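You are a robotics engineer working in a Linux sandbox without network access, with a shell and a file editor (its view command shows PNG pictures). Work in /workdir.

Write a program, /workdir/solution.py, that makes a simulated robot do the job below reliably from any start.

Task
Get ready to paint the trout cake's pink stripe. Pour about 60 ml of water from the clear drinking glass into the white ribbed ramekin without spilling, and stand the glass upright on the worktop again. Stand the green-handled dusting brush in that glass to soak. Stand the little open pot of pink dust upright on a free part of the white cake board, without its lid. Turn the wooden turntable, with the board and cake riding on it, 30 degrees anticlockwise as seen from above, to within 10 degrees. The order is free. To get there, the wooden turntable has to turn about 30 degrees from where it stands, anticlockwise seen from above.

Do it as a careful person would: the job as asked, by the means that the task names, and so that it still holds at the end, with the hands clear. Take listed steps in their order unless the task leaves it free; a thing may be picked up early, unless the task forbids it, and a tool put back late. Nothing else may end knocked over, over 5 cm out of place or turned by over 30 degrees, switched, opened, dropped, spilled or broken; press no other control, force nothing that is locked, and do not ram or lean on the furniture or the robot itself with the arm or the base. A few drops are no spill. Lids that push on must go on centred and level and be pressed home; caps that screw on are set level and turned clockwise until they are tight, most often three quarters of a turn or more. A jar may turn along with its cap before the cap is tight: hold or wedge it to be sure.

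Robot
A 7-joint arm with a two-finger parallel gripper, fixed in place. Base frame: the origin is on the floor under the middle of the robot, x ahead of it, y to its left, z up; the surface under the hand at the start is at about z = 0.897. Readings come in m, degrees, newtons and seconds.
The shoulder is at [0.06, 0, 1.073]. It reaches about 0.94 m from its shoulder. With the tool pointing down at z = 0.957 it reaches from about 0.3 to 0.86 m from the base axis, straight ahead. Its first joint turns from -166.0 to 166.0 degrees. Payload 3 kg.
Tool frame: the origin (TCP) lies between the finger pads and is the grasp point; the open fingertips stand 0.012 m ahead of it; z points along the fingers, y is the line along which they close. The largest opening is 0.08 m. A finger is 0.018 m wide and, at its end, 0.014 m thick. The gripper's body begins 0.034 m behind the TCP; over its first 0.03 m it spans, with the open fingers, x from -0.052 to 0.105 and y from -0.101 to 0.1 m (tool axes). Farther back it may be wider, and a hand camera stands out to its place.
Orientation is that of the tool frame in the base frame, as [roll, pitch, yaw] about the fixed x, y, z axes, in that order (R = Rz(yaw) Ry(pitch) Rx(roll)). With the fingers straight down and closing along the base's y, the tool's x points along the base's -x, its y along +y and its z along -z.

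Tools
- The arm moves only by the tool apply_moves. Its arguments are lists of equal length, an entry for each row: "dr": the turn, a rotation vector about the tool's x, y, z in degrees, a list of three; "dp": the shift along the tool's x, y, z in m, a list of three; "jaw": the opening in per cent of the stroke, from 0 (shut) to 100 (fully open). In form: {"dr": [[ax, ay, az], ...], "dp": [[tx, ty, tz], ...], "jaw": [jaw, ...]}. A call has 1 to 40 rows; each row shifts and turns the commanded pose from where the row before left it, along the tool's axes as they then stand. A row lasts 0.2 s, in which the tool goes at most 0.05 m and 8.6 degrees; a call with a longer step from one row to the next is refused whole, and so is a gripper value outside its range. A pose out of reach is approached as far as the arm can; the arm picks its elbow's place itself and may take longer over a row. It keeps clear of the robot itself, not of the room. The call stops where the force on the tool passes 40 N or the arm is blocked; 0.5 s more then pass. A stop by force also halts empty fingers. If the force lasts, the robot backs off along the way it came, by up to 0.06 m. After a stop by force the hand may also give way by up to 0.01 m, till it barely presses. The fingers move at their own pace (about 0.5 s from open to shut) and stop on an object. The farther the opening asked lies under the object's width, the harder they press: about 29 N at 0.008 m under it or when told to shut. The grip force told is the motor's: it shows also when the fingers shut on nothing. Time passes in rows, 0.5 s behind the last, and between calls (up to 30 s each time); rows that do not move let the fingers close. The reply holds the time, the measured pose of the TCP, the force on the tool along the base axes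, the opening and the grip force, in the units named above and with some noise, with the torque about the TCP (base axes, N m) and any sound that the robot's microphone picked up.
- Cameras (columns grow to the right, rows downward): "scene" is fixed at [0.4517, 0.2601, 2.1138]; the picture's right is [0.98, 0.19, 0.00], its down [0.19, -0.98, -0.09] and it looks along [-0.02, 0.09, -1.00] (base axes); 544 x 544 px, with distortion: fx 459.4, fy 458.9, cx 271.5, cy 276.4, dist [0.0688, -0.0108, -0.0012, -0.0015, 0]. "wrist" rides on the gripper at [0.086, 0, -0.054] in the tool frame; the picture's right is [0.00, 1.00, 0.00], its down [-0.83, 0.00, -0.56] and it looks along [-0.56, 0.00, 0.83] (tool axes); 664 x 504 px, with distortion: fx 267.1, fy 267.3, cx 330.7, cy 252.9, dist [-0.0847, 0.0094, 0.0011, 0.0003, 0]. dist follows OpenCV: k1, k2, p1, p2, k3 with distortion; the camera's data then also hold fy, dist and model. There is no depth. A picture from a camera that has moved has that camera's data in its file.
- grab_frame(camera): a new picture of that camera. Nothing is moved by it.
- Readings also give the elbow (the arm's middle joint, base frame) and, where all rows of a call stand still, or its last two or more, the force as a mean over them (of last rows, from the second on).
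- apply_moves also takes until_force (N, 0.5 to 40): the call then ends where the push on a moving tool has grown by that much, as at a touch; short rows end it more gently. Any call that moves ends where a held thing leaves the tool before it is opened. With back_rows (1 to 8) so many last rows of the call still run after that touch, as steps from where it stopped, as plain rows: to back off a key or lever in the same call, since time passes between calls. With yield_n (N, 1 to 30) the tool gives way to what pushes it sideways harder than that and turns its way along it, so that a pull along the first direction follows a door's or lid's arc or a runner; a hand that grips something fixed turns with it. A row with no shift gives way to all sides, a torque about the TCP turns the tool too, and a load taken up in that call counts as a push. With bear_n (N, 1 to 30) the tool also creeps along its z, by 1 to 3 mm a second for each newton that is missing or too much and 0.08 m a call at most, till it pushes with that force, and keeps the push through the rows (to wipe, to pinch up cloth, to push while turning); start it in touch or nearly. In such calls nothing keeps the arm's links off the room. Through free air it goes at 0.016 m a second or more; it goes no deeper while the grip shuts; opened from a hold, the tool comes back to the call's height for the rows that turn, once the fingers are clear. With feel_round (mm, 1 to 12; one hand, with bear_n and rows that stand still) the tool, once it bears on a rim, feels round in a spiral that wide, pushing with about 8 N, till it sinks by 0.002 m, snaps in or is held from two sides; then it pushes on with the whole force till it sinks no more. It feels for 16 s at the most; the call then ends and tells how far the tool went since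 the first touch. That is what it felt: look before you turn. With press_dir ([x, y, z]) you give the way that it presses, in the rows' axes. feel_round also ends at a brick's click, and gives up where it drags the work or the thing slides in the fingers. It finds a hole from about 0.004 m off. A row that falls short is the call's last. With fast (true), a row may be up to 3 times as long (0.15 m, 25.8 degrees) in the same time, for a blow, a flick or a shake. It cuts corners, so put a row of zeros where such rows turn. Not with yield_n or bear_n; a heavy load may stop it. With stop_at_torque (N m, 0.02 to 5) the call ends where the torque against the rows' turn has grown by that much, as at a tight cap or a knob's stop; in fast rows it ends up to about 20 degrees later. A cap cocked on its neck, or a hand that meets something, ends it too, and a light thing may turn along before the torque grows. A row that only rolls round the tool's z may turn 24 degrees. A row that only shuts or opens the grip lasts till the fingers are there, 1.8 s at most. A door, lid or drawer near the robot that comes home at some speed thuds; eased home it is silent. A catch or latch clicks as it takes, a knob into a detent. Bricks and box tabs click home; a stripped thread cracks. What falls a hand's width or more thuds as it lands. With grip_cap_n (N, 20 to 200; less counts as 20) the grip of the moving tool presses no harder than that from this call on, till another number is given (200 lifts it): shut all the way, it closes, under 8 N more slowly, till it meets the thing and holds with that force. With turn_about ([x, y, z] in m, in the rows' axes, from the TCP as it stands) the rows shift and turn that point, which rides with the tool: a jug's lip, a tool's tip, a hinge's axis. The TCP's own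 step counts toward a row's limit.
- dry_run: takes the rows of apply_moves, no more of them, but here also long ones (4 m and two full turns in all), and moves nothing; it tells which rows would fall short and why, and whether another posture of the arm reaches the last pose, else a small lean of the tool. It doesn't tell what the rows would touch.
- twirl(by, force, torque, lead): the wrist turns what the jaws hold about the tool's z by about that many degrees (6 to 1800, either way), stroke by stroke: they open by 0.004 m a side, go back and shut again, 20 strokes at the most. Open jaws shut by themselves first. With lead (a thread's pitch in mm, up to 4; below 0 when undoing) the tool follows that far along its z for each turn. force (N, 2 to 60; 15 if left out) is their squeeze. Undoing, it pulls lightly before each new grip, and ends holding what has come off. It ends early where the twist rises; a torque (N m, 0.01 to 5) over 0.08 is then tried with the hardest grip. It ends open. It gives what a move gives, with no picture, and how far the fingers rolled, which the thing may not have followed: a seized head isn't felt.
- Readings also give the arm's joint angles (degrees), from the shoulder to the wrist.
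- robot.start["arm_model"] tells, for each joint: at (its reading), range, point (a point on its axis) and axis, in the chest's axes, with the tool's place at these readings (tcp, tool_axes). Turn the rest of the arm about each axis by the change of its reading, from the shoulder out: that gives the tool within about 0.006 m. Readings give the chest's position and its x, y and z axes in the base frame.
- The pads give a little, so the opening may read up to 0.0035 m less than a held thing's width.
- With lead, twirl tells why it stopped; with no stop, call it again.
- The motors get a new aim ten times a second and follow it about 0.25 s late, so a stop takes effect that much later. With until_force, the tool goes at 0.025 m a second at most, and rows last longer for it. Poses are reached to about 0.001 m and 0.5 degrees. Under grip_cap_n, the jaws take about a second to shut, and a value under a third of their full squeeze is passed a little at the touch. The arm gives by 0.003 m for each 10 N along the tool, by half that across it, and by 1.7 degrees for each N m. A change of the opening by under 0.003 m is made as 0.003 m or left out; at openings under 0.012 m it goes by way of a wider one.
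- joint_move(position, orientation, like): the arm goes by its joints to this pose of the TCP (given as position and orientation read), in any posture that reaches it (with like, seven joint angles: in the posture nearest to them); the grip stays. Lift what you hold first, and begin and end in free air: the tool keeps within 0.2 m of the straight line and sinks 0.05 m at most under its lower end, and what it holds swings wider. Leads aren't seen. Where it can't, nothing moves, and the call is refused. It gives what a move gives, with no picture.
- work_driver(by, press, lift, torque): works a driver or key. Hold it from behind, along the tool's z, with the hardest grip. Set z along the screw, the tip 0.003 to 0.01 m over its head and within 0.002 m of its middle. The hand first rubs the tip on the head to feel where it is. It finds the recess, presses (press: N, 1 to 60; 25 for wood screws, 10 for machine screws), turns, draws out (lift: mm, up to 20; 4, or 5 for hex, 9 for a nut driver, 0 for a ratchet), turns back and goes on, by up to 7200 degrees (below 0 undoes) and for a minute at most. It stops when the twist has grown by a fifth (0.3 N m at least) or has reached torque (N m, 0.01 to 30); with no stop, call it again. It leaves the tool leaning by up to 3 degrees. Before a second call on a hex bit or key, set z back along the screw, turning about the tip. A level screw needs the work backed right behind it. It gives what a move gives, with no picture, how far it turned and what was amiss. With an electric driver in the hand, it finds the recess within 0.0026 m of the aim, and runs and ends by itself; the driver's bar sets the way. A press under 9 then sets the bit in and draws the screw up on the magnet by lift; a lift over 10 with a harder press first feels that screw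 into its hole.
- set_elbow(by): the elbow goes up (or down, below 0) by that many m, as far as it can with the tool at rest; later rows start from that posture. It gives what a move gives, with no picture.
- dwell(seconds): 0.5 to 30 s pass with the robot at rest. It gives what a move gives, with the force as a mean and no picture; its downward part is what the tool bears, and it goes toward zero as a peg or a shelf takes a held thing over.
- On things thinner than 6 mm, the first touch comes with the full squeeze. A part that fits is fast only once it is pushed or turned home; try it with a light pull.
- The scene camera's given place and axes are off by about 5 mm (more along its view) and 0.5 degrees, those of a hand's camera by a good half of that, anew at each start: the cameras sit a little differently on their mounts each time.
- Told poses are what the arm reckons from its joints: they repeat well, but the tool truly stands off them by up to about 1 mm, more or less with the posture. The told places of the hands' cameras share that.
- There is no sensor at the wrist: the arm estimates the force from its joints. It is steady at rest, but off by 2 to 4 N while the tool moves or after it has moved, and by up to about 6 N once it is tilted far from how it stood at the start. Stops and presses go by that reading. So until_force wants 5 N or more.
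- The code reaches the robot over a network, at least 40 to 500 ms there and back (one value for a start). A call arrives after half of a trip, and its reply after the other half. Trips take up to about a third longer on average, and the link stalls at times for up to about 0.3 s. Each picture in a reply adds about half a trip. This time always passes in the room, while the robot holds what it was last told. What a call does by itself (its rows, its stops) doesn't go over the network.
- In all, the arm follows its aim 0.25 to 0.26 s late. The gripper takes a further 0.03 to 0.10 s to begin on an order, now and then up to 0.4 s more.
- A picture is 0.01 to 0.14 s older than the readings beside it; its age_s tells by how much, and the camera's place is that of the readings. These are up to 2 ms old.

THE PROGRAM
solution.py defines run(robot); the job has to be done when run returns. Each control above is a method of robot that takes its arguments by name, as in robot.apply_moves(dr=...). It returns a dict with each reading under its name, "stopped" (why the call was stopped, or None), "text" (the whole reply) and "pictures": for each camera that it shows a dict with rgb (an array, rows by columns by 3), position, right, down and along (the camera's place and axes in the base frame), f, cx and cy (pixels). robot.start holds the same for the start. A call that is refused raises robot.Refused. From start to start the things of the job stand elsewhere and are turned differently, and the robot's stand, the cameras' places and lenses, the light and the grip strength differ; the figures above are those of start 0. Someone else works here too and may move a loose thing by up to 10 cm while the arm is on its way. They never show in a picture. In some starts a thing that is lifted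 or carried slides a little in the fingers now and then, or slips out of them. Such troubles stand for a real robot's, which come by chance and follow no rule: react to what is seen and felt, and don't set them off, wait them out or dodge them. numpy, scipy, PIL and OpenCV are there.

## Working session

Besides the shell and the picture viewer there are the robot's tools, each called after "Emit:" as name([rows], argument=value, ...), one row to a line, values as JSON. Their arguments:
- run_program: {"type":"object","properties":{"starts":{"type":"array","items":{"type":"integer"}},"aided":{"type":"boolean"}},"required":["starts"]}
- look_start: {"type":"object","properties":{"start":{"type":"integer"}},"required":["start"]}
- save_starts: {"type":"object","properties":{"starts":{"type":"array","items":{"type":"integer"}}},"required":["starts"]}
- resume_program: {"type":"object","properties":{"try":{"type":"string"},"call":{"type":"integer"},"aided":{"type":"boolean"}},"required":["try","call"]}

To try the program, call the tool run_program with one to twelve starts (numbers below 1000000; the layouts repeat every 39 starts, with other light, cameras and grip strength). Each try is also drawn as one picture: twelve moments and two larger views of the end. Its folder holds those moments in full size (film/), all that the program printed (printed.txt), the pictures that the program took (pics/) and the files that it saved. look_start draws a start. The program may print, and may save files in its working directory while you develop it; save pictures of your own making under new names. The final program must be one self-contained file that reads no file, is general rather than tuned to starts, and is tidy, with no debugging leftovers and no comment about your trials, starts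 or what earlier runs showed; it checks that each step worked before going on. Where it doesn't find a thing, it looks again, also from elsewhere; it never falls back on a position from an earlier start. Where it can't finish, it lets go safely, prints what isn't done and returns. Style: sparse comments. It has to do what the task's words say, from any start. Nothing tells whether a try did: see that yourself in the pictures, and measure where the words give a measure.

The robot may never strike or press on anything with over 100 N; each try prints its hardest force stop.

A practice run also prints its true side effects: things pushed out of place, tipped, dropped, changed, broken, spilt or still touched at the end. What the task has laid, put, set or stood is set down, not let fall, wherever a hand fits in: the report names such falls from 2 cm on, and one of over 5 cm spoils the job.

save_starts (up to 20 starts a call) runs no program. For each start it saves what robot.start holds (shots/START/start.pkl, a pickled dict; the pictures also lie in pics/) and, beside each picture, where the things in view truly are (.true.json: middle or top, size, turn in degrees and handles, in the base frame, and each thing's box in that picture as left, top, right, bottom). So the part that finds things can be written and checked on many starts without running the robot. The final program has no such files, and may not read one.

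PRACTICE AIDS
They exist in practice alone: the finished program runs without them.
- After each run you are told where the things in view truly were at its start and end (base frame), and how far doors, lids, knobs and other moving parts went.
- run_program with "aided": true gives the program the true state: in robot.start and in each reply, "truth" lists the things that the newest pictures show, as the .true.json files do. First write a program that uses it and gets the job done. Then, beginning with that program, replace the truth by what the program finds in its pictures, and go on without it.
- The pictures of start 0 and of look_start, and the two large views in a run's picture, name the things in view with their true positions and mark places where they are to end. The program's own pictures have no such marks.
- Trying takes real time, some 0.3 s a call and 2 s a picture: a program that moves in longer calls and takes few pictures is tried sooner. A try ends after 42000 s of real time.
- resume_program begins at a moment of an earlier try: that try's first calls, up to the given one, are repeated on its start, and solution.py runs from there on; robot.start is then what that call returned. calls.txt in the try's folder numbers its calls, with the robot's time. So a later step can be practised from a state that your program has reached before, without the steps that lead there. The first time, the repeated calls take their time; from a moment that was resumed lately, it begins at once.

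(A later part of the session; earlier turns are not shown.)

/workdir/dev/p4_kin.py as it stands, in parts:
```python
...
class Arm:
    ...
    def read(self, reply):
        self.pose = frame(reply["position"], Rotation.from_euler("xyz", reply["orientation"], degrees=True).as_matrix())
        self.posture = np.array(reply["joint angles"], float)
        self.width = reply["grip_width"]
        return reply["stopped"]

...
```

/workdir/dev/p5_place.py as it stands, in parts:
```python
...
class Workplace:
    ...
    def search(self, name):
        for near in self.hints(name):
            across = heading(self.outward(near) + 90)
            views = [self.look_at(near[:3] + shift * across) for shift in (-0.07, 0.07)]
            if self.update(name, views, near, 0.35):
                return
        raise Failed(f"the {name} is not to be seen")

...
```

Emit:
run_program(starts=[27,38,0,7,37,14], aided=true)

```text
start 27: the program ran to its end; ended at 211 s after 115 calls; force stops 0; side effects: none; picture: runs/014_start27/film.png
truly, at the start (base frame, m): water glass middle [0.309, -0.7, 0.943], turned 91.0 degrees; ramekin middle [0.341, -0.869, 0.928], turned -168.0 degrees; dusting brush middle [0.218, -0.473, 0.912], turned -38.0 degrees; pink dust pot middle [0.001, -0.745, 0.92], turned -35.0 degrees; cake board middle [0.582, -0.433, 0.947], turned 74.0 degrees; wooden turntable middle [0.56, -0.386, 0.932], turned to -0.0 degrees (shut 0.0, open 360.0); pink pot lid middle [0.087, -0.738, 0.908], turned 49.0 degrees
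truly, at the end (base frame, m): water glass middle [0.309, -0.7, 0.943], turned 95.0 degrees; ramekin middle [0.341, -0.869, 0.928], turned -168.0 degrees; dusting brush middle [0.347, -0.706, 0.999], turned 82.0 degrees; pink dust pot middle [0.681, -0.199, 0.968], turned 11.0 degrees; cake board middle [0.602, -0.416, 0.947], turned 103.0 degrees; wooden turntable middle [0.56, -0.386, 0.932], turned to 29.0 degrees (shut 0.0, open 360.0); green pot lid middle [0.484, -0.513, 0.956], turned 99.0 degrees; green dust pot middle [0.526, -0.555, 0.968], turned 19.0 degrees; blue dust pot middle [0.545, -0.647, 0.968], turned 45.0 degrees; blue pot lid middle [0.581, -0.605, 0.956], turned 98.0 degrees; flat brush middle [0.131, -0.71, 0.909], turned -127.0 degrees; trout cake middle [0.59, -0.416, 0.993], turned 103.0 degrees; pink pot lid middle [0.087, -0.738, 0.908], turned 49.0 degrees
truly, parts that move: wooden turntable turns from 0 (shut) to 360 (open) degrees: -0 at the start, -0 to 29.3 on the way, 29 at the end
All done.
[] ['110.5', '52.91']

start 38: the program ran to its end; ended at 224 s after 123 calls; force stops 0; side effects: none; picture: runs/014_start38/film.png
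truly, at the start (base frame, m): water glass middle [0.303, 0.164, 0.938], turned 84.0 degrees; ramekin middle [0.5, 0.165, 0.923], turned 169.0 degrees; dusting brush middle [0.314, 0.295, 0.907], turned -3.0 degrees; pink dust pot middle [0.391, -0.225, 0.915], turned 125.0 degrees; cake board middle [0.592, 0.533, 0.942], turned 109.0 degrees; wooden turntable middle [0.548, 0.559, 0.927], turned to -0.0 degrees (shut 0.0, open 360.0); blue dust pot middle [0.557, 0.298, 0.963], turned 51.0 degrees; green dust pot middle [0.53, 0.388, 0.963], turned 25.0 degrees; green pot lid middle [0.484, 0.426, 0.951], turned 105.0 degrees; blue pot lid middle [0.589, 0.343, 0.951], turned 104.0 degrees; flat brush middle [0.376, 0.048, 0.904], turned -91.0 degrees; pink pot lid middle [0.355, 0.002, 0.903], turned 84.0 degrees; trout cake middle [0.581, 0.533, 0.988], turned 109.0 degrees
truly, at the end (base frame, m): water glass middle [0.301, 0.156, 0.938], turned 84.0 degrees; ramekin middle [0.5, 0.165, 0.923], turned 169.0 degrees; dusting brush middle [0.268, 0.136, 0.994], turned -51.0 degrees; pink dust pot middle [0.617, 0.339, 0.963], turned -124.0 degrees; cake board middle [0.599, 0.558, 0.942], turned 138.0 degrees; wooden turntable middle [0.548, 0.559, 0.927], turned to 29.1 degrees (shut 0.0, open 360.0); green pot lid middle [0.557, 0.412, 0.951], turned 134.0 degrees; green dust pot middle [0.615, 0.401, 0.963], turned 54.0 degrees; flat brush middle [0.376, 0.048, 0.904], turned -91.0 degrees; trout cake middle [0.589, 0.552, 0.988], turned 138.0 degrees; blue dust pot middle [0.683, 0.336, 0.963], turned 80.0 degrees; pink pot lid middle [0.355, 0.002, 0.903], turned 84.0 degrees; blue pot lid middle [0.689, 0.39, 0.951], turned 133.0 degrees
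truly, parts that move: wooden turntable turns from 0 (shut) to 360 (open) degrees: -0 at the start, -0.2 to 29.1 on the way, 29.1 at the end
All done.
[] ['108.8', '50.81']

start 0: the program ran to its end; ended at 216 s after 114 calls; force stops 0; side effects: none; picture: runs/014_start0/film.png
truly, at the start (base frame, m): water glass middle [0.47, 0.127, 0.934], turned -100.0 degrees; ramekin middle [0.708, 0.073, 0.919], turned 86.0 degrees; dusting brush middle [0.328, 0.26, 0.903], turned 3.0 degrees; pink dust pot middle [0.335, -0.161, 0.911], turned 155.0 degrees; cake board middle [0.576, 0.53, 0.938], turned 116.0 degrees; wooden turntable middle [0.528, 0.55, 0.923], turned to -0.0 degrees (shut 0.0, open 360.0); green pot lid middle [0.481, 0.41, 0.947], turned 111.0 degrees; green dust pot middle [0.531, 0.378, 0.959], turned 32.0 degrees; blue dust pot middle [0.569, 0.292, 0.959], turned 58.0 degrees; blue pot lid middle [0.595, 0.34, 0.947], turned 111.0 degrees
truly, at the end (base frame, m): water glass middle [0.47, 0.126, 0.934], turned -100.0 degrees; ramekin middle [0.708, 0.073, 0.919], turned 86.0 degrees; dusting brush middle [0.496, 0.099, 0.991], turned 49.0 degrees; pink dust pot middle [0.627, 0.337, 0.959], turned -39.0 degrees; cake board middle [0.58, 0.555, 0.938], turned 145.0 degrees; wooden turntable middle [0.528, 0.55, 0.923], turned to 29.2 degrees (shut 0.0, open 360.0); flat brush middle [0.42, 0.022, 0.9], turned -83.0 degrees; green pot lid middle [0.555, 0.405, 0.947], turned 141.0 degrees; green dust pot middle [0.614, 0.401, 0.959], turned 61.0 degrees; pink pot lid middle [0.404, -0.026, 0.899], turned 91.0 degrees; blue dust pot middle [0.69, 0.345, 0.959], turned 87.0 degrees; blue pot lid middle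 [0.689, 0.4, 0.947], turned 140.0 degrees; mixing dish middle [0.495, -0.11, 0.904], turned 91.0 degrees
truly, parts that move: wooden turntable turns from 0 (shut) to 360 (open) degrees: -0 at the start, -0 to 29.2 on the way, 29.2 at the end
All done.
[] ['109.3', '52.91']

start 7: the program ran to its end; ended at 245 s after 141 calls; force stops 0; side effects: none; picture: runs/014_start7/film.png
truly, at the start (base frame, m): water glass middle [0.637, -0.293, 0.943], turned 34.0 degrees; ramekin middle [0.864, -0.332, 0.929], turned 95.0 degrees; dusting brush middle [0.524, -0.188, 0.912], turned 2.0 degrees; pink dust pot middle [0.565, -0.717, 0.92], turned -131.0 degrees; cake board middle [0.776, 0.077, 0.948], turned 114.0 degrees; wooden turntable middle [0.729, 0.099, 0.933], turned to -0.0 degrees (shut 0.0, open 360.0); trout cake middle [0.765, 0.076, 0.993], turned 114.0 degrees
truly, at the end (base frame, m): water glass middle [0.633, -0.291, 0.943], turned 35.0 degrees; ramekin middle [0.864, -0.332, 0.929], turned 95.0 degrees; dusting brush middle [0.664, -0.268, 0.999], turned 110.0 degrees; pink dust pot middle [0.707, 0.317, 0.968], turned -109.0 degrees; cake board middle [0.781, 0.102, 0.948], turned 143.0 degrees; wooden turntable middle [0.729, 0.099, 0.933], turned to 28.6 degrees (shut 0.0, open 360.0); green pot lid middle [0.752, -0.047, 0.956], turned 139.0 degrees; green dust pot middle [0.811, -0.053, 0.968], turned 59.0 degrees; flat brush middle [0.609, -0.426, 0.909], turned -84.0 degrees; blue dust pot middle [0.884, -0.111, 0.968], turned 85.0 degrees; pink pot lid middle [0.594, -0.475, 0.909], turned 89.0 degrees; blue pot lid middle [0.885, -0.056, 0.956], turned 138.0 degrees; trout cake middle [0.771, 0.095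, 0.993], turned 143.0 degrees
truly, parts that move: wooden turntable turns from 0 (shut) to 360 (open) degrees: -0 at the start, -0 to 29 on the way, 28.6 at the end
All done.
['pour the water the glass slipped out of the fingers', 'pour the water the glass slipped out of the fingers'] ['111.7', '108.8', '108.2', '55.02']

start 37: the program ran to its end; ended at 247 s after 122 calls; force stops 0; side effects: none; picture: runs/014_start37/film.png
truly, at the start (base frame, m): water glass middle [0.527, 0.229, 0.945], turned 125.0 degrees; ramekin middle [0.668, 0.094, 0.931], turned 169.0 degrees; dusting brush middle [0.28, 0.326, 0.914], turned 9.0 degrees; pink dust pot middle [0.38, -0.256, 0.922], turned -16.0 degrees; cake board middle [0.499, 0.62, 0.95], turned 121.0 degrees; wooden turntable middle [0.45, 0.635, 0.935], turned to -0.0 degrees (shut 0.0, open 360.0); blue dust pot middle [0.517, 0.383, 0.97], turned 63.0 degrees; green dust pot middle [0.47, 0.464, 0.97], turned 37.0 degrees; blue pot lid middle [0.538, 0.433, 0.958], turned 116.0 degrees; flat brush middle [0.396, 0.099, 0.911], turned -80.0 degrees; green pot lid middle [0.417, 0.491, 0.958], turned 117.0 degrees; pink pot lid middle [0.385, 0.049, 0.911], turned 96.0 degrees; mixing dish middle [0.484, -0.025, 0.915], turned 96.0 degrees
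truly, at the end (base frame, m): water glass middle [0.528, 0.229, 0.945], turned 125.0 degrees; ramekin middle [0.668, 0.094, 0.931], turned 169.0 degrees; dusting brush middle [0.55, 0.198, 1.002], turned 34.0 degrees; pink dust pot middle [0.563, 0.438, 0.97], turned 109.0 degrees; cake board middle [0.501, 0.645, 0.95], turned 150.0 degrees; wooden turntable middle [0.45, 0.635, 0.935], turned to 28.9 degrees (shut 0.0, open 360.0); blue dust pot middle [0.63, 0.447, 0.97], turned 92.0 degrees; green dust pot middle [0.55, 0.495, 0.97], turned 66.0 degrees; green pot lid middle [0.491, 0.493, 0.958], turned 146.0 degrees; flat brush middle [0.396, 0.099, 0.911], turned -80.0 degrees; blue pot lid middle [0.624, 0.501, 0.958], turned 145.0 degrees; pink pot lid middle [0.385, 0.049, 0.911], turned 96.0 degrees; mixing dish middle [0.484, -0.025, 0.915], turned 96.0 degrees
truly, parts that move: wooden turntable turns from 0 (shut) to 360 (open) degrees: -0 at the start, -0.2 to 28.9 on the way, 28.9 at the end
All done.
[] ['109.3', '52.38']

start 14: the program ran to its end; ended at 233 s after 120 calls; force stops 0; side effects: none; picture: runs/014_start14/film.png
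truly, at the start (base frame, m): water glass middle [0.427, -0.012, 0.939], turned 94.0 degrees; ramekin middle [0.586, 0.001, 0.925], turned 94.0 degrees; dusting brush middle [0.414, 0.119, 0.908], turned 7.0 degrees; pink dust pot middle [0.666, -0.409, 0.916], turned 54.0 degrees; cake board middle [0.642, 0.405, 0.944], turned 119.0 degrees; wooden turntable middle [0.594, 0.422, 0.929], turned to -0.0 degrees (shut 0.0, open 360.0)
truly, at the end (base frame, m): water glass middle [0.427, -0.02, 0.939], turned 95.0 degrees; ramekin middle [0.586, 0.001, 0.925], turned 94.0 degrees; dusting brush middle [0.43, -0.058, 0.996], turned 6.0 degrees; pink dust pot middle [0.706, 0.218, 0.964], turned 2.0 degrees; cake board middle [0.645, 0.432, 0.944], turned 149.0 degrees; wooden turntable middle [0.594, 0.422, 0.929], turned to 29.6 degrees (shut 0.0, open 360.0); flat brush middle [0.521, -0.112, 0.905], turned -80.0 degrees; pink pot lid middle [0.509, -0.161, 0.905], turned 94.0 degrees; green pot lid middle [0.631, 0.279, 0.952], turned 145.0 degrees; green dust pot middle [0.691, 0.28, 0.964], turned 65.0 degrees; blue dust pot middle [0.77, 0.23, 0.964], turned 91.0 degrees
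truly, parts that move: wooden turntable turns from 0 (shut) to 360 (open) degrees: -0 at the start, -0.1 to 29.6 on the way, 29.6 at the end
All done.
['pour the water the glass slipped out of the fingers'] ['109.3', '108.2', '51.86']
```

```bash
cd /workdir/runs; f(){ grep -v "rank view_route\|brush head\|^    rim" $1/log.txt | sed -n "$2" | cut -c1-$3; }; f 014_start7 '/take glass/,/lower/p' 210; echo; f 014_start14 '/take glass/,/trouble/p' 200 | head -12
```

```text
    take glass 0.0658
41 apply t73 3 [0.6387, -0.2907, 0.9811] q[-16  28   0  96 -46  73 -57] w0.0658 F[-3 -3 -4]  
        TRUE water glass [ 0.637 -0.293  0.955 34.     0.   ] inhand [-16.4   0.4  20.5]
42 apply t74 5 [0.6387, -0.2909, 1.0328] q[-15  25   0  94 -45  77 -61] w0.0000 F[-1 -2 -1] STOP stopped in row 5: the held thing left the tool; the commanded pose is now the measured one 
        TRUE water glass [ 0.63  -0.29   0.943 39.     0.   ] 
    trouble pour the water the glass slipped out of the fingers
43 apply t76 6 [0.655, -0.2591, 1.0881] q[-13  24   1  88 -44  85 -64] w0.0000 F[-2 -2 -1]  
44 apply t78 3 [0.6544, -0.2596, 1.1778] q[-12  22   1  79 -43  94 -71] w0.0000 F[ 0 -2 -1]  
    rank pour_route 20 1200 3.1849 (((<lean45> -90 52 (40 66)) [  -7   56  -10   51  -34   48 -112]))
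    rank glass_route 62 135 3.5878 (((-90 <lean45> -90 52 (40 66)) [ -9  25   2  75 -43  97 -69]))
45 joint t81 0 [0.6711, -0.2257, 1.177] q[ -9  25   2  74 -43  97 -69] w0.0000 F[-1 -2 -1]  
46 apply t82 4 [0.6671, -0.2349, 1.029] q[-10  28   1  90 -44  82 -58] w0.0798 F[-1 -2 -1]  
48 pic wrist
    glass [ 0.63   -0.2902  0.9826] 0.9384
    approach glass [0.0023 0.0081 0.0023]
49 apply t84 1 [0.6582, -0.2343, 1.0293] q[-10  26   1  92 -43  82 -58] w0.0798 F[-1  0 -1]  
50 apply t88 17 [0.6311, -0.2875, 0.9695] q[-14  28  -2  99 -46  72 -56] w0.0798 F[ 0  0 -1]  
52 pic wrist
    depth 0.0236 0.5229
    water 108.8035 [-0.0002  0.0011 -0.0002]
53 apply t91 4 [0.631, -0.2875, 0.9694] q[-14  28  -2  99 -46  72 -56] w0.0655 F[ 0 -1 -1]  
    take glass 0.0655
54 apply t92 3 [0.6313, -0.2872, 0.9805] q[-14  27  -1  98 -46  73 -57] w0.0655 F[-1  0 -3]  
        TRUE water glass [ 0.63  -0.289  0.954 39.     0.   ] inhand [-17.2   0.2  20.3]
55 apply t94 5 [0.6315, -0.2874, 1.0323] q[-14  24  -1  96 -44  77 -61] w0.0143 F[ 0 -2 -1] STOP stopped in row 5: the held thing left the tool; the commanded pose is now the measured one 
        TRUE water glass [ 0.633 -0.291  0.943 35.     0.   ] 
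    trouble pour the water the glass slipped out of the fingers
56 apply t95 6 [0.6478, -0.2559, 1.0879] q[-11  22   0  90 -43  84 -63] w0.0000 F[ 0  0 -1]  
57 apply t96 3 [0.6474, -0.2559, 1.1769] q[-10  20   0  81 -42  93 -70] w0.0000 F[-2 -2  0]  
    rank pour_route 20 1200 3.1849 (((<lean45> -90 52 (40 66)) [  -7   56  -10   51  -34   48 -112]))
    rank glass_route 62 135 3.5951 (((-90 <lean45> -90 52 (40 66)) [ -9  23   3  77 -43  97 -69]))
58 joint t100 0 [0.6649, -0.2219, 1.1762] q[ -8  23   0  77 -42  96 -69] w0.0000 F[-1 -1 -1]  
59 apply t101 4 [0.6599, -0.2317, 1.0295] q[-12  27   3  92 -44  82 -58] w0.0794 F[-2 -2  0]  
61 pic wrist
    glass [ 0.6327 -0.2913  0.9826] 0.9804
    approach glass [ 0.0021 -0.0029  0.0021]
62 apply t103 1 [0.6612, -0.2356, 1.0295] q[-12  27   2  91 -44  82 -58] w0.0794 F[-1 -2 -1]  
63 apply t107 17 [0.6342, -0.2884, 0.9687] q[-16  28   0  98 -47  72 -56] w0.0794 F[-2 -2  0]  
65 pic wrist
    depth 0.0238 0.5151
    water 108.2231 [ 0.0003  0.0005 -0.    ]
66 apply t110 4 [0.6343, -0.2885, 0.9689] q[-16  28   0  98 -47  72 -56] w0.0655 F[-1 -2  0]  
    take glass 0.0655
67 apply t111 3 [0.6342, -0.2878, 0.981] q[-16  27   0  98 -46  73 -57] w0.0655 F[-2 -2 -4]  
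        TRUE water glass [ 0.632 -0.29   0.955 35.     0.   ] inhand [-16.3   0.9  20.5]
68 apply t113 5 [0.6341, -0.2883, 1.0324] q[-15  24   0  96 -45  77 -61] w0.0655 F[ 0 -2 -4]  
        TRUE water glass [ 0.633 -0.291  1.007 35.     0.   ] inhand [-15.9  -0.3  20. ]
    rank pour_route 8 240 3.1350 (((<lean45> -90 52 (40.9087 60.1101) <lean45>) [-15  24   0  96 -45  77 -61]))
69 apply t117 15 [0.901, -0.2451, 1.0334] q[ -15   56    8   49  -51   52 -108] w0.0655 F[ 0  0 -4]  
        TRUE water glass [ 0.902 -0.247  1.007 92.     1.   ] inhand [-17.1   0.1  20.2]
        TRUE trout print [ 0.957 -0.654  0.906  0.     0.   ] 
71 pic wrist
    held glass [ 0.9009 -0.2477  1.0462] [-0.4247 -0.7993] 0.5685
    slide [-0.0013 -0.      0.001 ]
    ramekin [ 0.8632 -0.3336  0.9531] 0.6831
72 apply t122 15 [0.8714, -0.3088, 1.0294] q[ -31   51   18   61  -36   39 -114] w0.0655 F[ 0  0 -2]  
        TRUE water glass [ 0.876 -0.303  1.003 93.    22.   ] inhand [-16.9   1.1  21.6]
73 apply t127 21 [0.8717, -0.3085, 1.0298] q[ -30   51   18   60  -40   41 -113] w0.0655 F[-1  0 -4]  
        TRUE water glass [ 0.876 -0.304  1.004 93.    19.   ] inhand [-16.3   0.6  21. ]
75 apply t133 15 [0.9008, -0.2443, 1.0317] q[ -16   56    8   49  -51   52 -108] w0.0655 F[ 1  0 -3]  
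        TRUE water glass [ 0.902 -0.246  1.005 92.     1.   ] inhand [-17.4  -0.2  20.3]
76 apply t137 18 [0.6344, -0.2882, 0.9936] q[-15  26   0  98 -46  74 -58] w0.0655 F[ 0 -1 -2]  
        TRUE water glass [ 0.633 -0.291  0.968 35.     0.   ] inhand [-15.9   0.   20.3]
77 apply t139 4 [0.6346, -0.289, 0.9743] q[-15  28   0  98 -47  72 -56] w0.0655 F[-1 -2 -1]  
        TRUE water glass [ 0.633 -0.291  0.949 35.     0.   ] inhand [-16.2   0.5  19.6]
78 apply t141 19 [0.6347, -0.2885, 0.9691] q[-15  28   0  98 -47  72 -56] w0.0655 F[-1 -1  0] STOP stopped in row 9: the force on the tool changed by as much as was asked; the commanded pose now lies on the row
        TRUE water glass [ 0.633 -0.291  0.943 35.     0.   ] inhand [-16.4   0.4  20.5]
    lower -0.0006

    take glass 0.0666
40 apply t80 3 [0.4271, -0.0174, 0.9738] q[  7  -9   2 144 -26  72 -34] w0.0666 F[-1  0 -4]  
        TRUE water glass [ 0.426 -0.019  0.951 94.     0.   ] inhand [-11.5   0.   19.8]
41 apply t82 5 [0.4272, -0.0172, 1.0259] q[  7 -14   3 141 -25  79 -38] w0.0000 F[ 0  0 -1] STOP stopped in row 5: the held thing left the tool; the commanded pose is now the measured one 
        TRUE water glass [ 0.428 -0.015  0.939 95.     0.   ] 
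    trouble pour the water the glass slipped out of the fingers
    take glass 0.0666
53 apply t105 3 [0.4284, -0.0176, 0.9736] q[  6  -9   3 144 -26  72 -34] w0.0666 F[ 0  1 -4]  
        TRUE water glass [ 0.427 -0.019  0.951 95.     0.   ] inhand [-11.4   0.4  19.6]
54 apply t106 5 [0.4275, -0.0181, 1.0248] q[  7 -14   3 141 -25  79 -38] w0.0666 F[-1  0 -2]  
        TRUE water glass [ 0.427 -0.02   1.002 95.     0.   ] inhand [-11.5  -0.6  19.8]
    rank pour_route 112 240 2.3571 (((<lean35> -75 25 (40.9087 60.9608) <lean35>) [  7 -14   3 141 -25  79 -38]))
```

```bash
cd /workdir/dev; cat > summ.py <<'E'
import sys,glob,re,numpy as np
def nums(s): return np.array(re.findall(r'-?\d+\.?\d*',s),float)
for d in sorted(sum([glob.glob('/workdir/runs/%s*'%a) for a in sys.argv[1:]],[])):
    L=open(d+'/log.txt').read().split('\n'); ev=[]; held=None; first=None; last={}; call=0; tcp=np.zeros(3); Q={}
    for l in L:
        m=re.match(r'(\d+) (apply|joint|pic)',l)
        if m:
            call=int(m.group(1))
            if m.group(2)!='pic': tcp=nums(l[l.index('['):])[:3]
            if 'STOP' in l and 'changed by as much' not in l: ev.append('%d:STOP %s'%(call,l.split('STOP')[1][18:50]))
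            if "['" in l: ev.append('%d:%s'%(call,l[l.index("['"):][:60]))
        if l.startswith('REFUSED') or 'Error' in l: ev.append(l[:100])
        w=l.split()
        if not w: continue
        if w[0]=='take': held=w[1]; first=None
        if w[0]=='trouble': ev.append('%d:%s'%(call,' '.join(w[4:]))); held=None
        if w[0]=='lower':
            Q.setdefault('lower',[]).append('%.1f'%(1000*float(w[1])))
        if m and m.group(2)=='apply' and held and re.search(r' w(\S+)',l) and float(re.search(r' w(\S+)',l).group(1))>dict(glass=.075,pot=.035,brush=.02)[held]: held=None
        if w[0]=='wood': Q.setdefault('wood',[]).append('%.1f'%(1000*float(w[2])))
        if w[0]=='rest': Q['rest']=['%.1f'%float(w[1])]
        if w[0]=='water': Q.setdefault('ml',[]).append('%.0f'%float(w[1]))
        if w[0]=='cpu': Q['cpu']=[w[1]]
        if w[:3]==['brush','in','glass']: Q.setdefault('in',[]).append(w[3][:4])
        if w[0]=='approach' and np.linalg.norm(nums(l))>0.004: ev.append('%d:off %s %.0f'%(call,w[1],1000*np.linalg.norm(nums(l))))
        if w[0]=='slide' and len(nums(l))>3 and (np.abs(nums(l)[:3]).max()>0.003 or np.abs(nums(l)[3:]).max()>3): ev.append('%d:seen %s'%(call,' '.join(w)))
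        if w[0]=='TRUE':
            name=l.split('TRUE ')[1].split(' [')[0]; v=nums(l); key={'water glass':'glass','pink dust pot':'pot','dusting brush':'brush'}.get(name,name)
            if key==held and len(v)>5:
                if first is None: first=v[5:]
                if np.abs(v[5:]-first).max()>2.5: ev.append('%d:slide %s %s tilt %.0f'%(call,key,(v[5:]-first).round().astype(int),v[4])); first=v[5:]
            elif key in last and np.linalg.norm(v[:3]-last[key][:3])>0.004 and key not in('cake board','trout cake') and not(key=='brush' and 20<v[4]<50):
                ev.append('%d:moved %s %.0fmm (hand %.0fmm) tilt %.0f'%(call,key,1000*np.linalg.norm(v[:3]-last[key][:3]),1000*np.linalg.norm(tcp-last[key][:3]),v[4]))
            last[key]=v
    print(d.split('/')[-1],' '.join(k+' '+'/'.join(v) for k,v in Q.items()))
    if ev: print('     ','; '.join(ev))
E
python3 summ.py 014
```

```text
014_start0 rest 1.3 wood -0.6 ml 109/53 lower -0.1/-0.5/-1.0 in 1.00 cpu 29
014_start14 rest 0.6 wood 0.4 ml 109/108/52 lower 0.6/-0.2/-0.1 in 1.00 cpu 34
      41:STOP  the held thing left the tool; t; 41:moved glass 13mm (hand 75mm) tilt 0; 41:the glass slipped out of the fingers
014_start27 rest 1.2 wood 0.2 ml 111/53 lower -2.5/-0.6/-1.1 in 1.00 cpu 21
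      49:slide glass [ 3  0 -2] tilt 3
014_start37 rest 0.6 wood -0.6 ml 109/52 lower -0.0/-0.1/-2.5 in 1.00 cpu 32
014_start38 rest 1.1 wood 0.1 ml 109/51 lower 1.0/0.3/-1.5 in 1.00 cpu 31
014_start7 rest 1.1 wood 0.2 ml 112/109/108/55 lower -0.6/-1.2/-0.8 in 1.00 cpu 21
      42:STOP  the held thing left the tool; t; 42:moved glass 14mm (hand 78mm) tilt 0; 42:the glass slipped out of the fingers; 48:off glass 9; 55:STOP  the held thing left the tool; t; 55:moved glass 12mm (hand 78mm) tilt 0; 55:the glass slipped out of the fingers; 61:off glass 4
```

Emit:
run_program(starts=[1,2,3,4,6,8,9,10,11,12,15,25], aided=true)

```text
start 1: the program ran to its end; ended at 217 s after 109 calls; force stops 0; side effects: none; picture: runs/015_start1/film.png
truly, at the start (base frame, m): water glass middle [0.396, 0.074, 0.943], turned 92.0 degrees; ramekin middle [0.718, 0.109, 0.928], turned -94.0 degrees; dusting brush middle [0.388, 0.205, 0.912], turned 5.0 degrees; pink dust pot middle [0.646, -0.265, 0.92], turned 107.0 degrees; cake board middle [0.628, 0.482, 0.947], turned 117.0 degrees; wooden turntable middle [0.58, 0.501, 0.932], turned to -0.0 degrees (shut 0.0, open 360.0); green pot lid middle [0.536, 0.36, 0.956], turned 113.0 degrees; green dust pot middle [0.587, 0.329, 0.968], turned 33.0 degrees; blue dust pot middle [0.628, 0.245, 0.968], turned 59.0 degrees; blue pot lid middle [0.652, 0.293, 0.956], turned 112.0 degrees
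truly, at the end (base frame, m): water glass middle [0.393, 0.065, 0.943], turned 97.0 degrees; ramekin middle [0.718, 0.109, 0.928], turned -94.0 degrees; dusting brush middle [0.41, 0.031, 1.0], turned 19.0 degrees; pink dust pot middle [0.692, 0.291, 0.968], turned 172.0 degrees; cake board middle [0.631, 0.508, 0.947], turned 147.0 degrees; wooden turntable middle [0.58, 0.501, 0.932], turned to 29.7 degrees (shut 0.0, open 360.0); flat brush middle [0.486, -0.029, 0.909], turned -81.0 degrees; green pot lid middle [0.612, 0.357, 0.956], turned 143.0 degrees; pink pot lid middle [0.472, -0.078, 0.908], turned 92.0 degrees; green dust pot middle [0.671, 0.356, 0.968], turned 63.0 degrees; blue dust pot middle [0.749, 0.302, 0.968], turned 89.0 degrees
truly, parts that move: wooden turntable turns from 0 (shut) to 360 (open) degrees: -0 at the start, -0.1 to 29.7 on the way, 29.7 at the end
All done.
[] ['109.3', '52.91']

start 2: the program ran to its end; ended at 210 s after 109 calls; force stops 0; side effects: none; picture: runs/015_start2/film.png
truly, at the start (base frame, m): water glass middle [0.49, -0.242, 0.945], turned 96.0 degrees; ramekin middle [0.852, -0.256, 0.93], turned 19.0 degrees; dusting brush middle [0.474, -0.111, 0.914], turned 9.0 degrees; pink dust pot middle [0.707, -0.597, 0.922], turned -73.0 degrees; cake board middle [0.696, 0.18, 0.949], turned 121.0 degrees; wooden turntable middle [0.647, 0.196, 0.934], turned to -0.0 degrees (shut 0.0, open 360.0); trout cake middle [0.685, 0.177, 0.995], turned 121.0 degrees; green pot lid middle [0.612, 0.052, 0.958], turned 117.0 degrees; green dust pot middle [0.665, 0.025, 0.97], turned 37.0 degrees; blue pot lid middle [0.732, -0.007, 0.958], turned 116.0 degrees
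truly, at the end (base frame, m): water glass middle [0.49, -0.252, 0.945], turned 96.0 degrees; ramekin middle [0.852, -0.256, 0.93], turned 19.0 degrees; dusting brush middle [0.504, -0.217, 1.001], turned 170.0 degrees; pink dust pot middle [0.592, 0.412, 0.97], turned -82.0 degrees; cake board middle [0.698, 0.206, 0.949], turned 150.0 degrees; wooden turntable middle [0.647, 0.196, 0.934], turned to 29.1 degrees (shut 0.0, open 360.0); flat brush middle [0.588, -0.337, 0.911], turned -78.0 degrees; pink pot lid middle [0.575, -0.389, 0.91], turned 96.0 degrees; green pot lid middle [0.687, 0.054, 0.958], turned 146.0 degrees; green dust pot middle [0.746, 0.055, 0.97], turned 66.0 degrees
truly, parts that move: wooden turntable turns from 0 (shut) to 360 (open) degrees: -0 at the start, -0 to 29.3 on the way, 29.1 at the end
All done.
[] ['109.9', '51.86']

start 3: the program ran to its end; ended at 217 s after 114 calls; force stops 0; side effects: none; picture: runs/015_start3/film.png
truly, at the start (base frame, m): water glass middle [0.573, 0.109, 0.945], turned 130.0 degrees; ramekin middle [0.695, 0.212, 0.931], turned 130.0 degrees; dusting brush middle [0.486, 0.207, 0.914], turned 43.0 degrees; pink dust pot middle [0.879, -0.053, 0.922], turned 23.0 degrees; cake board middle [0.503, 0.573, 0.95], turned 155.0 degrees; wooden turntable middle [0.454, 0.558, 0.935], turned to -0.0 degrees (shut 0.0, open 360.0)
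truly, at the end (base frame, m): water glass middle [0.578, 0.099, 0.945], turned 126.0 degrees; ramekin middle [0.695, 0.212, 0.931], turned 130.0 degrees; dusting brush middle [0.565, 0.134, 1.002], turned -156.0 degrees; pink dust pot middle [0.667, 0.46, 0.97], turned 64.0 degrees; cake board middle [0.49, 0.595, 0.95], turned -175.0 degrees; wooden turntable middle [0.454, 0.558, 0.935], turned to 29.3 degrees (shut 0.0, open 360.0); flat brush middle [0.707, 0.083, 0.911], turned -44.0 degrees; pink pot lid middle [0.727, 0.036, 0.911], turned 130.0 degrees; green pot lid middle [0.568, 0.464, 0.958], turned -179.0 degrees; green dust pot middle [0.615, 0.499, 0.97], turned 101.0 degrees
truly, parts that move: wooden turntable turns from 0 (shut) to 360 (open) degrees: -0 at the start, -0 to 29.4 on the way, 29.3 at the end
All done.
[] ['109.3', '49.24']

start 4: the program ran to its end; ended at 211 s after 107 calls; force stops 0; side effects: none; picture: runs/015_start4/film.png
truly, at the start (base frame, m): water glass middle [0.459, 0.154, 0.936], turned 128.0 degrees; ramekin middle [0.8, 0.272, 0.921], turned -175.0 degrees; dusting brush middle [0.375, 0.255, 0.905], turned 41.0 degrees; pink dust pot middle [0.549, -0.006, 0.913], turned 135.0 degrees; cake board middle [0.405, 0.62, 0.94], turned 153.0 degrees; wooden turntable middle [0.355, 0.607, 0.925], turned to -0.0 degrees (shut 0.0, open 360.0); flat brush middle [0.592, 0.122, 0.901], turned -46.0 degrees; pink pot lid middle [0.61, 0.076, 0.901], turned 128.0 degrees; work sheet middle [0.7, 0.019, 0.898], its own corners [[0.942, -0.031, 0.899], [0.672, 0.264, 0.899], [0.458, 0.069, 0.898], [0.728, -0.226, 0.898]], 100% lying open; mixing dish middle [0.734, 0.065, 0.905], turned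 128.0 degrees
truly, at the end (base frame, m): water glass middle [0.463, 0.147, 0.936], turned 129.0 degrees; ramekin middle [0.8, 0.272, 0.921], turned -175.0 degrees; dusting brush middle [0.444, 0.179, 0.993], turned -150.0 degrees; pink dust pot middle [0.567, 0.501, 0.96], turned -179.0 degrees; cake board middle [0.392, 0.643, 0.94], turned -177.0 degrees; wooden turntable middle [0.355, 0.607, 0.925], turned to 29.1 degrees (shut 0.0, open 360.0); flat brush middle [0.592, 0.122, 0.901], turned -46.0 degrees; pink pot lid middle [0.61, 0.076, 0.901], turned 128.0 degrees; green pot lid middle [0.465, 0.508, 0.949], turned 178.0 degrees; green dust pot middle [0.514, 0.542, 0.96], turned 99.0 degrees
truly, parts that move: wooden turntable turns from 0 (shut) to 360 (open) degrees: -0 at the start, -0 to 29.1 on the way, 29.1 at the end
All done.
['turn the turntable the arm fell short'] ['109.3', '52.91']

start 6: the program ran to its end; ended at 222 s after 113 calls; force stops 0; side effects: none; picture: runs/015_start6/film.png
truly, at the start (base frame, m): water glass middle [0.679, 0.143, 0.935], turned 127.0 degrees; ramekin middle [0.906, 0.277, 0.92], turned 171.0 degrees; dusting brush middle [0.544, 0.151, 0.904], turned 42.0 degrees; pink dust pot middle [0.858, -0.18, 0.912], turned -6.0 degrees; cake board middle [0.568, 0.516, 0.939], turned 154.0 degrees; wooden turntable middle [0.518, 0.503, 0.924], turned to -0.0 degrees (shut 0.0, open 360.0); pink pot lid middle [0.782, -0.025, 0.9], turned 129.0 degrees; flat brush middle [0.763, 0.023, 0.901], turned -44.0 degrees
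truly, at the end (base frame, m): water glass middle [0.678, 0.144, 0.935], turned 127.0 degrees; ramekin middle [0.906, 0.278, 0.92], turned 171.0 degrees; dusting brush middle [0.689, 0.18, 0.992], turned 169.0 degrees; pink dust pot middle [0.735, 0.4, 0.96], turned 37.0 degrees; cake board middle [0.555, 0.539, 0.939], turned -176.0 degrees; wooden turntable middle [0.518, 0.503, 0.924], turned to 29.4 degrees (shut 0.0, open 360.0); green pot lid middle [0.631, 0.406, 0.948], turned 179.0 degrees; green dust pot middle [0.679, 0.441, 0.96], turned 100.0 degrees; flat brush middle [0.763, 0.023, 0.901], turned -44.0 degrees; blue dust pot middle [0.773, 0.444, 0.96], turned 126.0 degrees; pink pot lid middle [0.782, -0.025, 0.9], turned 129.0 degrees; trout cake middle [0.552, 0.527, 0.985], turned -176.0 degrees; blue pot lid middle [0.738, 0.486, 0.948], turned 179.0 degrees
truly, parts that move: wooden turntable turns from 0 (shut) to 360 (open) degrees: -0 at the start, -0 to 29.5 on the way, 29.4 at the end
All done.
[] ['111.1', '56.08']

start 8: the program ran to its end; ended at 229 s after 115 calls; force stops 0; side effects: none; picture: runs/015_start8/film.png
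truly, at the start (base frame, m): water glass middle [0.616, 0.249, 0.938], turned -157.0 degrees; ramekin middle [0.809, 0.382, 0.923], turned -38.0 degrees; dusting brush middle [0.439, 0.2, 0.907], turned 54.0 degrees; pink dust pot middle [0.841, -0.111, 0.915], turned -51.0 degrees; cake board middle [0.388, 0.563, 0.942], turned 166.0 degrees; wooden turntable middle [0.342, 0.539, 0.927], turned to -0.0 degrees (shut 0.0, open 360.0); trout cake middle [0.382, 0.553, 0.988], turned 166.0 degrees; green pot lid middle [0.42, 0.414, 0.951], turned 162.0 degrees; green dust pot middle [0.476, 0.432, 0.962], turned 82.0 degrees
truly, at the end (base frame, m): water glass middle [0.613, 0.247, 0.938], turned -162.0 degrees; ramekin middle [0.809, 0.382, 0.923], turned -38.0 degrees; dusting brush middle [0.62, 0.284, 0.995], turned 171.0 degrees; pink dust pot middle [0.575, 0.483, 0.962], turned 45.0 degrees; cake board middle [0.371, 0.583, 0.942], turned -165.0 degrees; wooden turntable middle [0.342, 0.539, 0.927], turned to 29.2 degrees (shut 0.0, open 360.0); green pot lid middle [0.471, 0.468, 0.951], turned -169.0 degrees; green dust pot middle [0.512, 0.511, 0.962], turned 111.0 degrees; blue dust pot middle [0.603, 0.534, 0.962], turned 137.0 degrees; flat brush middle [0.68, 0.121, 0.904], turned -34.0 degrees; blue pot lid middle [0.56, 0.568, 0.951], turned -170.0 degrees; pink pot lid middle [0.707, 0.077, 0.903], turned 141.0 degrees; trout cake middle [0.37, 0.571, 0.988], turned -165.0 degrees
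truly, parts that move: wooden turntable turns from 0 (shut) to 360 (open) degrees: -0 at the start, -0 to 29.3 on the way, 29.2 at the end
All done.
[] ['111.1', '60.87']

start 9: the program ran to its end; ended at 245 s after 113 calls; force stops 0; side effects: none; picture: runs/015_start9/film.png
truly, at the start (base frame, m): water glass middle [0.596, 0.051, 0.945], turned 130.0 degrees; ramekin middle [0.719, 0.154, 0.93], turned 130.0 degrees; dusting brush middle [0.509, 0.15, 0.914], turned 43.0 degrees; pink dust pot middle [0.852, -0.213, 0.922], turned -17.0 degrees; cake board middle [0.529, 0.515, 0.949], turned 155.0 degrees; wooden turntable middle [0.479, 0.501, 0.934], turned to -0.0 degrees (shut 0.0, open 360.0); trout cake middle [0.521, 0.506, 0.995], turned 155.0 degrees
truly, at the end (base frame, m): water glass middle [0.602, 0.039, 0.945], turned 125.0 degrees; ramekin middle [0.719, 0.154, 0.93], turned 130.0 degrees; dusting brush middle [0.606, 0.086, 1.008], turned 175.0 degrees; pink dust pot middle [0.7, 0.405, 0.97], turned 75.0 degrees; cake board middle [0.515, 0.538, 0.949], turned -175.0 degrees; wooden turntable middle [0.479, 0.501, 0.934], turned to 29.7 degrees (shut 0.0, open 360.0); flat brush middle [0.73, 0.025, 0.911], turned -45.0 degrees; pink pot lid middle [0.75, -0.023, 0.91], turned 130.0 degrees; green pot lid middle [0.593, 0.407, 0.958], turned -179.0 degrees; green dust pot middle [0.641, 0.442, 0.97], turned 101.0 degrees
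truly, parts that move: wooden turntable turns from 0 (shut) to 360 (open) degrees: -0 at the start, -0 to 29.8 on the way, 29.7 at the end
All done.
['turn the turntable the arm fell short'] ['109.3', '52.91']

start 10: the program ran to its end; ended at 205 s after 106 calls; force stops 0; side effects: none; picture: runs/015_start10/film.png
truly, at the start (base frame, m): water glass middle [0.639, 0.081, 0.943], turned -51.0 degrees; ramekin middle [0.935, 0.152, 0.928], turned 3.0 degrees; dusting brush middle [0.505, 0.128, 0.912], turned 43.0 degrees; pink dust pot middle [0.772, -0.133, 0.92], turned 155.0 degrees; cake board middle [0.522, 0.493, 0.947], turned 155.0 degrees; wooden turntable middle [0.473, 0.479, 0.932], turned to -0.0 degrees (shut 0.0, open 360.0); trout cake middle [0.515, 0.484, 0.993], turned 155.0 degrees; green pot lid middle [0.526, 0.341, 0.956], turned 151.0 degrees
truly, at the end (base frame, m): water glass middle [0.638, 0.081, 0.943], turned -51.0 degrees; ramekin middle [0.935, 0.152, 0.928], turned 3.0 degrees; dusting brush middle [0.642, 0.118, 1.0], turned -179.0 degrees; pink dust pot middle [0.692, 0.383, 0.968], turned -163.0 degrees; cake board middle [0.509, 0.516, 0.947], turned -175.0 degrees; wooden turntable middle [0.473, 0.479, 0.932], turned to 29.9 degrees (shut 0.0, open 360.0); flat brush middle [0.726, 0.003, 0.909], turned -44.0 degrees; green pot lid middle [0.588, 0.386, 0.956], turned -179.0 degrees; green dust pot middle [0.635, 0.421, 0.968], turned 101.0 degrees; pink pot lid middle [0.746, -0.044, 0.908], turned 130.0 degrees; blue dust pot middle [0.729, 0.427, 0.968], turned 127.0 degrees; blue pot lid middle [0.693, 0.469, 0.956], turned -180.0 degrees
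truly, parts that move: wooden turntable turns from 0 (shut) to 360 (open) degrees: -0 at the start, -0 to 29.9 on the way, 29.9 at the end
All done.
[] ['109.9', '54.49']

start 11: the program ran to its end; ended at 217 s after 107 calls; force stops 0; side effects: none; picture: runs/015_start11/film.png
truly, at the start (base frame, m): water glass middle [0.507, 0.168, 0.941], turned 138.0 degrees; ramekin middle [0.624, 0.304, 0.926], turned -45.0 degrees; dusting brush middle [0.407, 0.254, 0.91], turned 51.0 degrees; pink dust pot middle [0.852, 0.049, 0.918], turned 41.0 degrees; cake board middle [0.375, 0.618, 0.945], turned 163.0 degrees; wooden turntable middle [0.328, 0.597, 0.93], turned to -0.0 degrees (shut 0.0, open 360.0); trout cake middle [0.369, 0.608, 0.991], turned 163.0 degrees
truly, at the end (base frame, m): water glass middle [0.514, 0.16, 0.941], turned 138.0 degrees; ramekin middle [0.624, 0.304, 0.926], turned -45.0 degrees; dusting brush middle [0.497, 0.194, 0.998], turned -147.0 degrees; pink dust pot middle [0.555, 0.531, 0.966], turned 55.0 degrees; cake board middle [0.359, 0.639, 0.945], turned -167.0 degrees; wooden turntable middle [0.328, 0.597, 0.93], turned to 29.7 degrees (shut 0.0, open 360.0); flat brush middle [0.644, 0.159, 0.907], turned -37.0 degrees; pink pot lid middle [0.669, 0.116, 0.906], turned 138.0 degrees; green pot lid middle [0.454, 0.52, 0.954], turned -171.0 degrees; green dust pot middle [0.496, 0.562, 0.966], turned 109.0 degrees
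truly, parts that move: wooden turntable turns from 0 (shut) to 360 (open) degrees: -0 at the start, -0 to 29.8 on the way, 29.7 at the end
All done.
['turn the turntable the arm fell short'] ['109.3', '52.38']

start 12: the program ran to its end; ended at 214 s after 107 calls; force stops 0; side effects: none; picture: runs/015_start12/film.png
truly, at the start (base frame, m): water glass middle [0.519, 0.095, 0.935], turned 134.0 degrees; ramekin middle [0.845, 0.299, 0.92], turned -136.0 degrees; dusting brush middle [0.426, 0.188, 0.904], turned 47.0 degrees; pink dust pot middle [0.785, -0.221, 0.912], turned 168.0 degrees; cake board middle [0.422, 0.554, 0.939], turned 159.0 degrees; wooden turntable middle [0.373, 0.537, 0.924], turned to -0.0 degrees (shut 0.0, open 360.0); green pot lid middle [0.434, 0.402, 0.948], turned 155.0 degrees; green dust pot middle [0.493, 0.413, 0.96], turned 75.0 degrees; trout cake middle [0.415, 0.545, 0.985], turned 159.0 degrees; blue dust pot middle [0.579, 0.377, 0.96], turned 101.0 degrees; blue pot lid middle [0.565, 0.43, 0.948], turned 154.0 degrees
truly, at the end (base frame, m): water glass middle [0.524, 0.087, 0.935], turned 134.0 degrees; ramekin middle [0.845, 0.299, 0.92], turned -136.0 degrees; dusting brush middle [0.525, 0.125, 0.992], turned -179.0 degrees; pink dust pot middle [0.597, 0.45, 0.96], turned 149.0 degrees; cake board middle [0.407, 0.576, 0.939], turned -172.0 degrees; wooden turntable middle [0.373, 0.537, 0.924], turned to 29.2 degrees (shut 0.0, open 360.0); flat brush middle [0.654, 0.076, 0.901], turned -41.0 degrees; pink pot lid middle [0.677, 0.031, 0.9], turned 134.0 degrees; green pot lid middle [0.492, 0.449, 0.948], turned -176.0 degrees; green dust pot middle [0.538, 0.487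, 0.96], turned 104.0 degrees
truly, parts that move: wooden turntable turns from 0 (shut) to 360 (open) degrees: -0 at the start, -0 to 29.4 on the way, 29.2 at the end
All done.
[] ['109.9', '52.38']

start 15: the program ran to its end; ended at 202 s after 106 calls; force stops 0; side effects: none; picture: runs/015_start15/film.png
truly, at the start (base frame, m): water glass middle [0.574, 0.221, 0.932], turned 48.0 degrees; ramekin middle [0.858, 0.33, 0.917], turned 93.0 degrees; dusting brush middle [0.442, 0.255, 0.901], turned 51.0 degrees; pink dust pot middle [0.934, 0.067, 0.909], turned -134.0 degrees; cake board middle [0.411, 0.62, 0.936], turned 163.0 degrees; wooden turntable middle [0.364, 0.599, 0.921], turned to -0.0 degrees (shut 0.0, open 360.0); trout cake middle [0.404, 0.61, 0.982], turned 163.0 degrees; green pot lid middle [0.435, 0.469, 0.945], turned 159.0 degrees; green dust pot middle [0.492, 0.484, 0.956], turned 79.0 degrees
truly, at the end (base frame, m): water glass middle [0.574, 0.22, 0.932], turned 48.0 degrees; ramekin middle [0.858, 0.33, 0.917], turned 93.0 degrees; dusting brush middle [0.566, 0.257, 0.988], turned -167.0 degrees; pink dust pot middle [0.592, 0.529, 0.956], turned -77.0 degrees; cake board middle [0.395, 0.64, 0.936], turned -168.0 degrees; wooden turntable middle [0.364, 0.599, 0.921], turned to 29.2 degrees (shut 0.0, open 360.0); flat brush middle [0.679, 0.162, 0.897], turned -36.0 degrees; green pot lid middle [0.489, 0.52, 0.945], turned -172.0 degrees; green dust pot middle [0.532, 0.562, 0.956], turned 108.0 degrees; pink pot lid middle [0.704, 0.117, 0.897], turned 138.0 degrees; blue dust pot middle [0.624, 0.579, 0.956], turned 134.0 degrees; blue pot lid middle [0.583, 0.616, 0.945], turned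 -173.0 degrees
truly, parts that move: wooden turntable turns from 0 (shut) to 360 (open) degrees: -0 at the start, -0 to 29.3 on the way, 29.2 at the end
All done.
[] ['110.5', '53.96']

start 25: the program ran to its end; ended at 233 s after 107 calls; force stops 0; side effects: none; picture: runs/015_start25/film.png
truly, at the start (base frame, m): water glass middle [0.496, 0.011, 0.934], turned 129.0 degrees; ramekin middle [0.57, 0.112, 0.92], turned 42.0 degrees; dusting brush middle [0.41, 0.111, 0.903], turned 42.0 degrees; pink dust pot middle [0.812, -0.319, 0.911], turned 72.0 degrees; cake board middle [0.434, 0.476, 0.939], turned 154.0 degrees; wooden turntable middle [0.384, 0.463, 0.924], turned to -0.0 degrees (shut 0.0, open 360.0); trout cake middle [0.426, 0.468, 0.985], turned 154.0 degrees; green pot lid middle [0.435, 0.324, 0.947], turned 150.0 degrees; green dust pot middle [0.494, 0.33, 0.959], turned 70.0 degrees; blue pot lid middle [0.568, 0.341, 0.947], turned 149.0 degrees; blue dust pot middle [0.578, 0.287, 0.959], turned 96.0 degrees
truly, at the end (base frame, m): water glass middle [0.499, 0.003, 0.934], turned 130.0 degrees; ramekin middle [0.57, 0.112, 0.92], turned 42.0 degrees; dusting brush middle [0.507, 0.04, 0.991], turned 172.0 degrees; pink dust pot middle [0.222, 0.613, 0.959], turned 65.0 degrees; cake board middle [0.421, 0.499, 0.939], turned -176.0 degrees; wooden turntable middle [0.384, 0.463, 0.924], turned to 29.4 degrees (shut 0.0, open 360.0); flat brush middle [0.63, -0.017, 0.9], turned -45.0 degrees; pink pot lid middle [0.649, -0.064, 0.9], turned 129.0 degrees; green pot lid middle [0.497, 0.366, 0.947], turned 180.0 degrees; green dust pot middle [0.545, 0.401, 0.959], turned 100.0 degrees
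truly, parts that move: wooden turntable turns from 0 (shut) to 360 (open) degrees: -0 at the start, -0 to 29.5 on the way, 29.4 at the end
All done.
[] ['109.9', '54.49']
```

```bash
cd /workdir/dev; python3 summ.py 015
```

```text
015_start1 rest 0.6 wood 1.1 ml 109/53 lower -0.5/-0.4/0.9 in 1.00 cpu 29
015_start10 rest 0.2 wood 0.4 ml 110/54 lower 0.1/1.0/0.2 in 1.00 cpu 22
015_start11 rest 0.8 wood 0.2 ml 109/52 lower 1.0/0.5/-0.4 in 1.00 cpu 23
      23:the arm fell short; 64:off pot 5
015_start12 rest 0.5 wood -0.7 ml 110/52 lower 0.3/0.4/-1.0 in 1.00 cpu 23
      64:off pot 4
015_start15 rest 0.6 wood -0.5 ml 111/54 lower 0.2/-0.0/-0.9 in 1.00 cpu 17
015_start2 rest 0.4 wood 0.2 ml 110/52 lower 0.3/0.2/-1.0 in 1.00 cpu 18
015_start25 rest -0.1 wood 0.2 ml 110/54 lower 0.1/0.0/-0.2 in 1.00 cpu 24
      64:off pot 4
015_start3 rest 0.6 wood 0.8 ml 109/49 lower -0.6/0.0/0.4 in 1.00 cpu 22
015_start4 rest 1.1 wood -0.1 ml 109/53 lower 0.1/-0.3/-0.5 in 1.00 cpu 28
      24:the arm fell short
015_start6 rest 0.5 wood 1.3 ml 111/56 lower -0.2/-0.1/0.2 in 1.00 cpu 19
015_start8 rest 0.5 wood -0.3 ml 111/61 lower -2.1/-0.7/-0.6 in 1.00 cpu 21
      45:slide glass [ 3  2 -3] tilt 18
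015_start9 rest 0.2 wood 1.0 ml 109/53 lower -0.0/0.4/0.6 in 1.00 cpu 22
      23:the arm fell short
```

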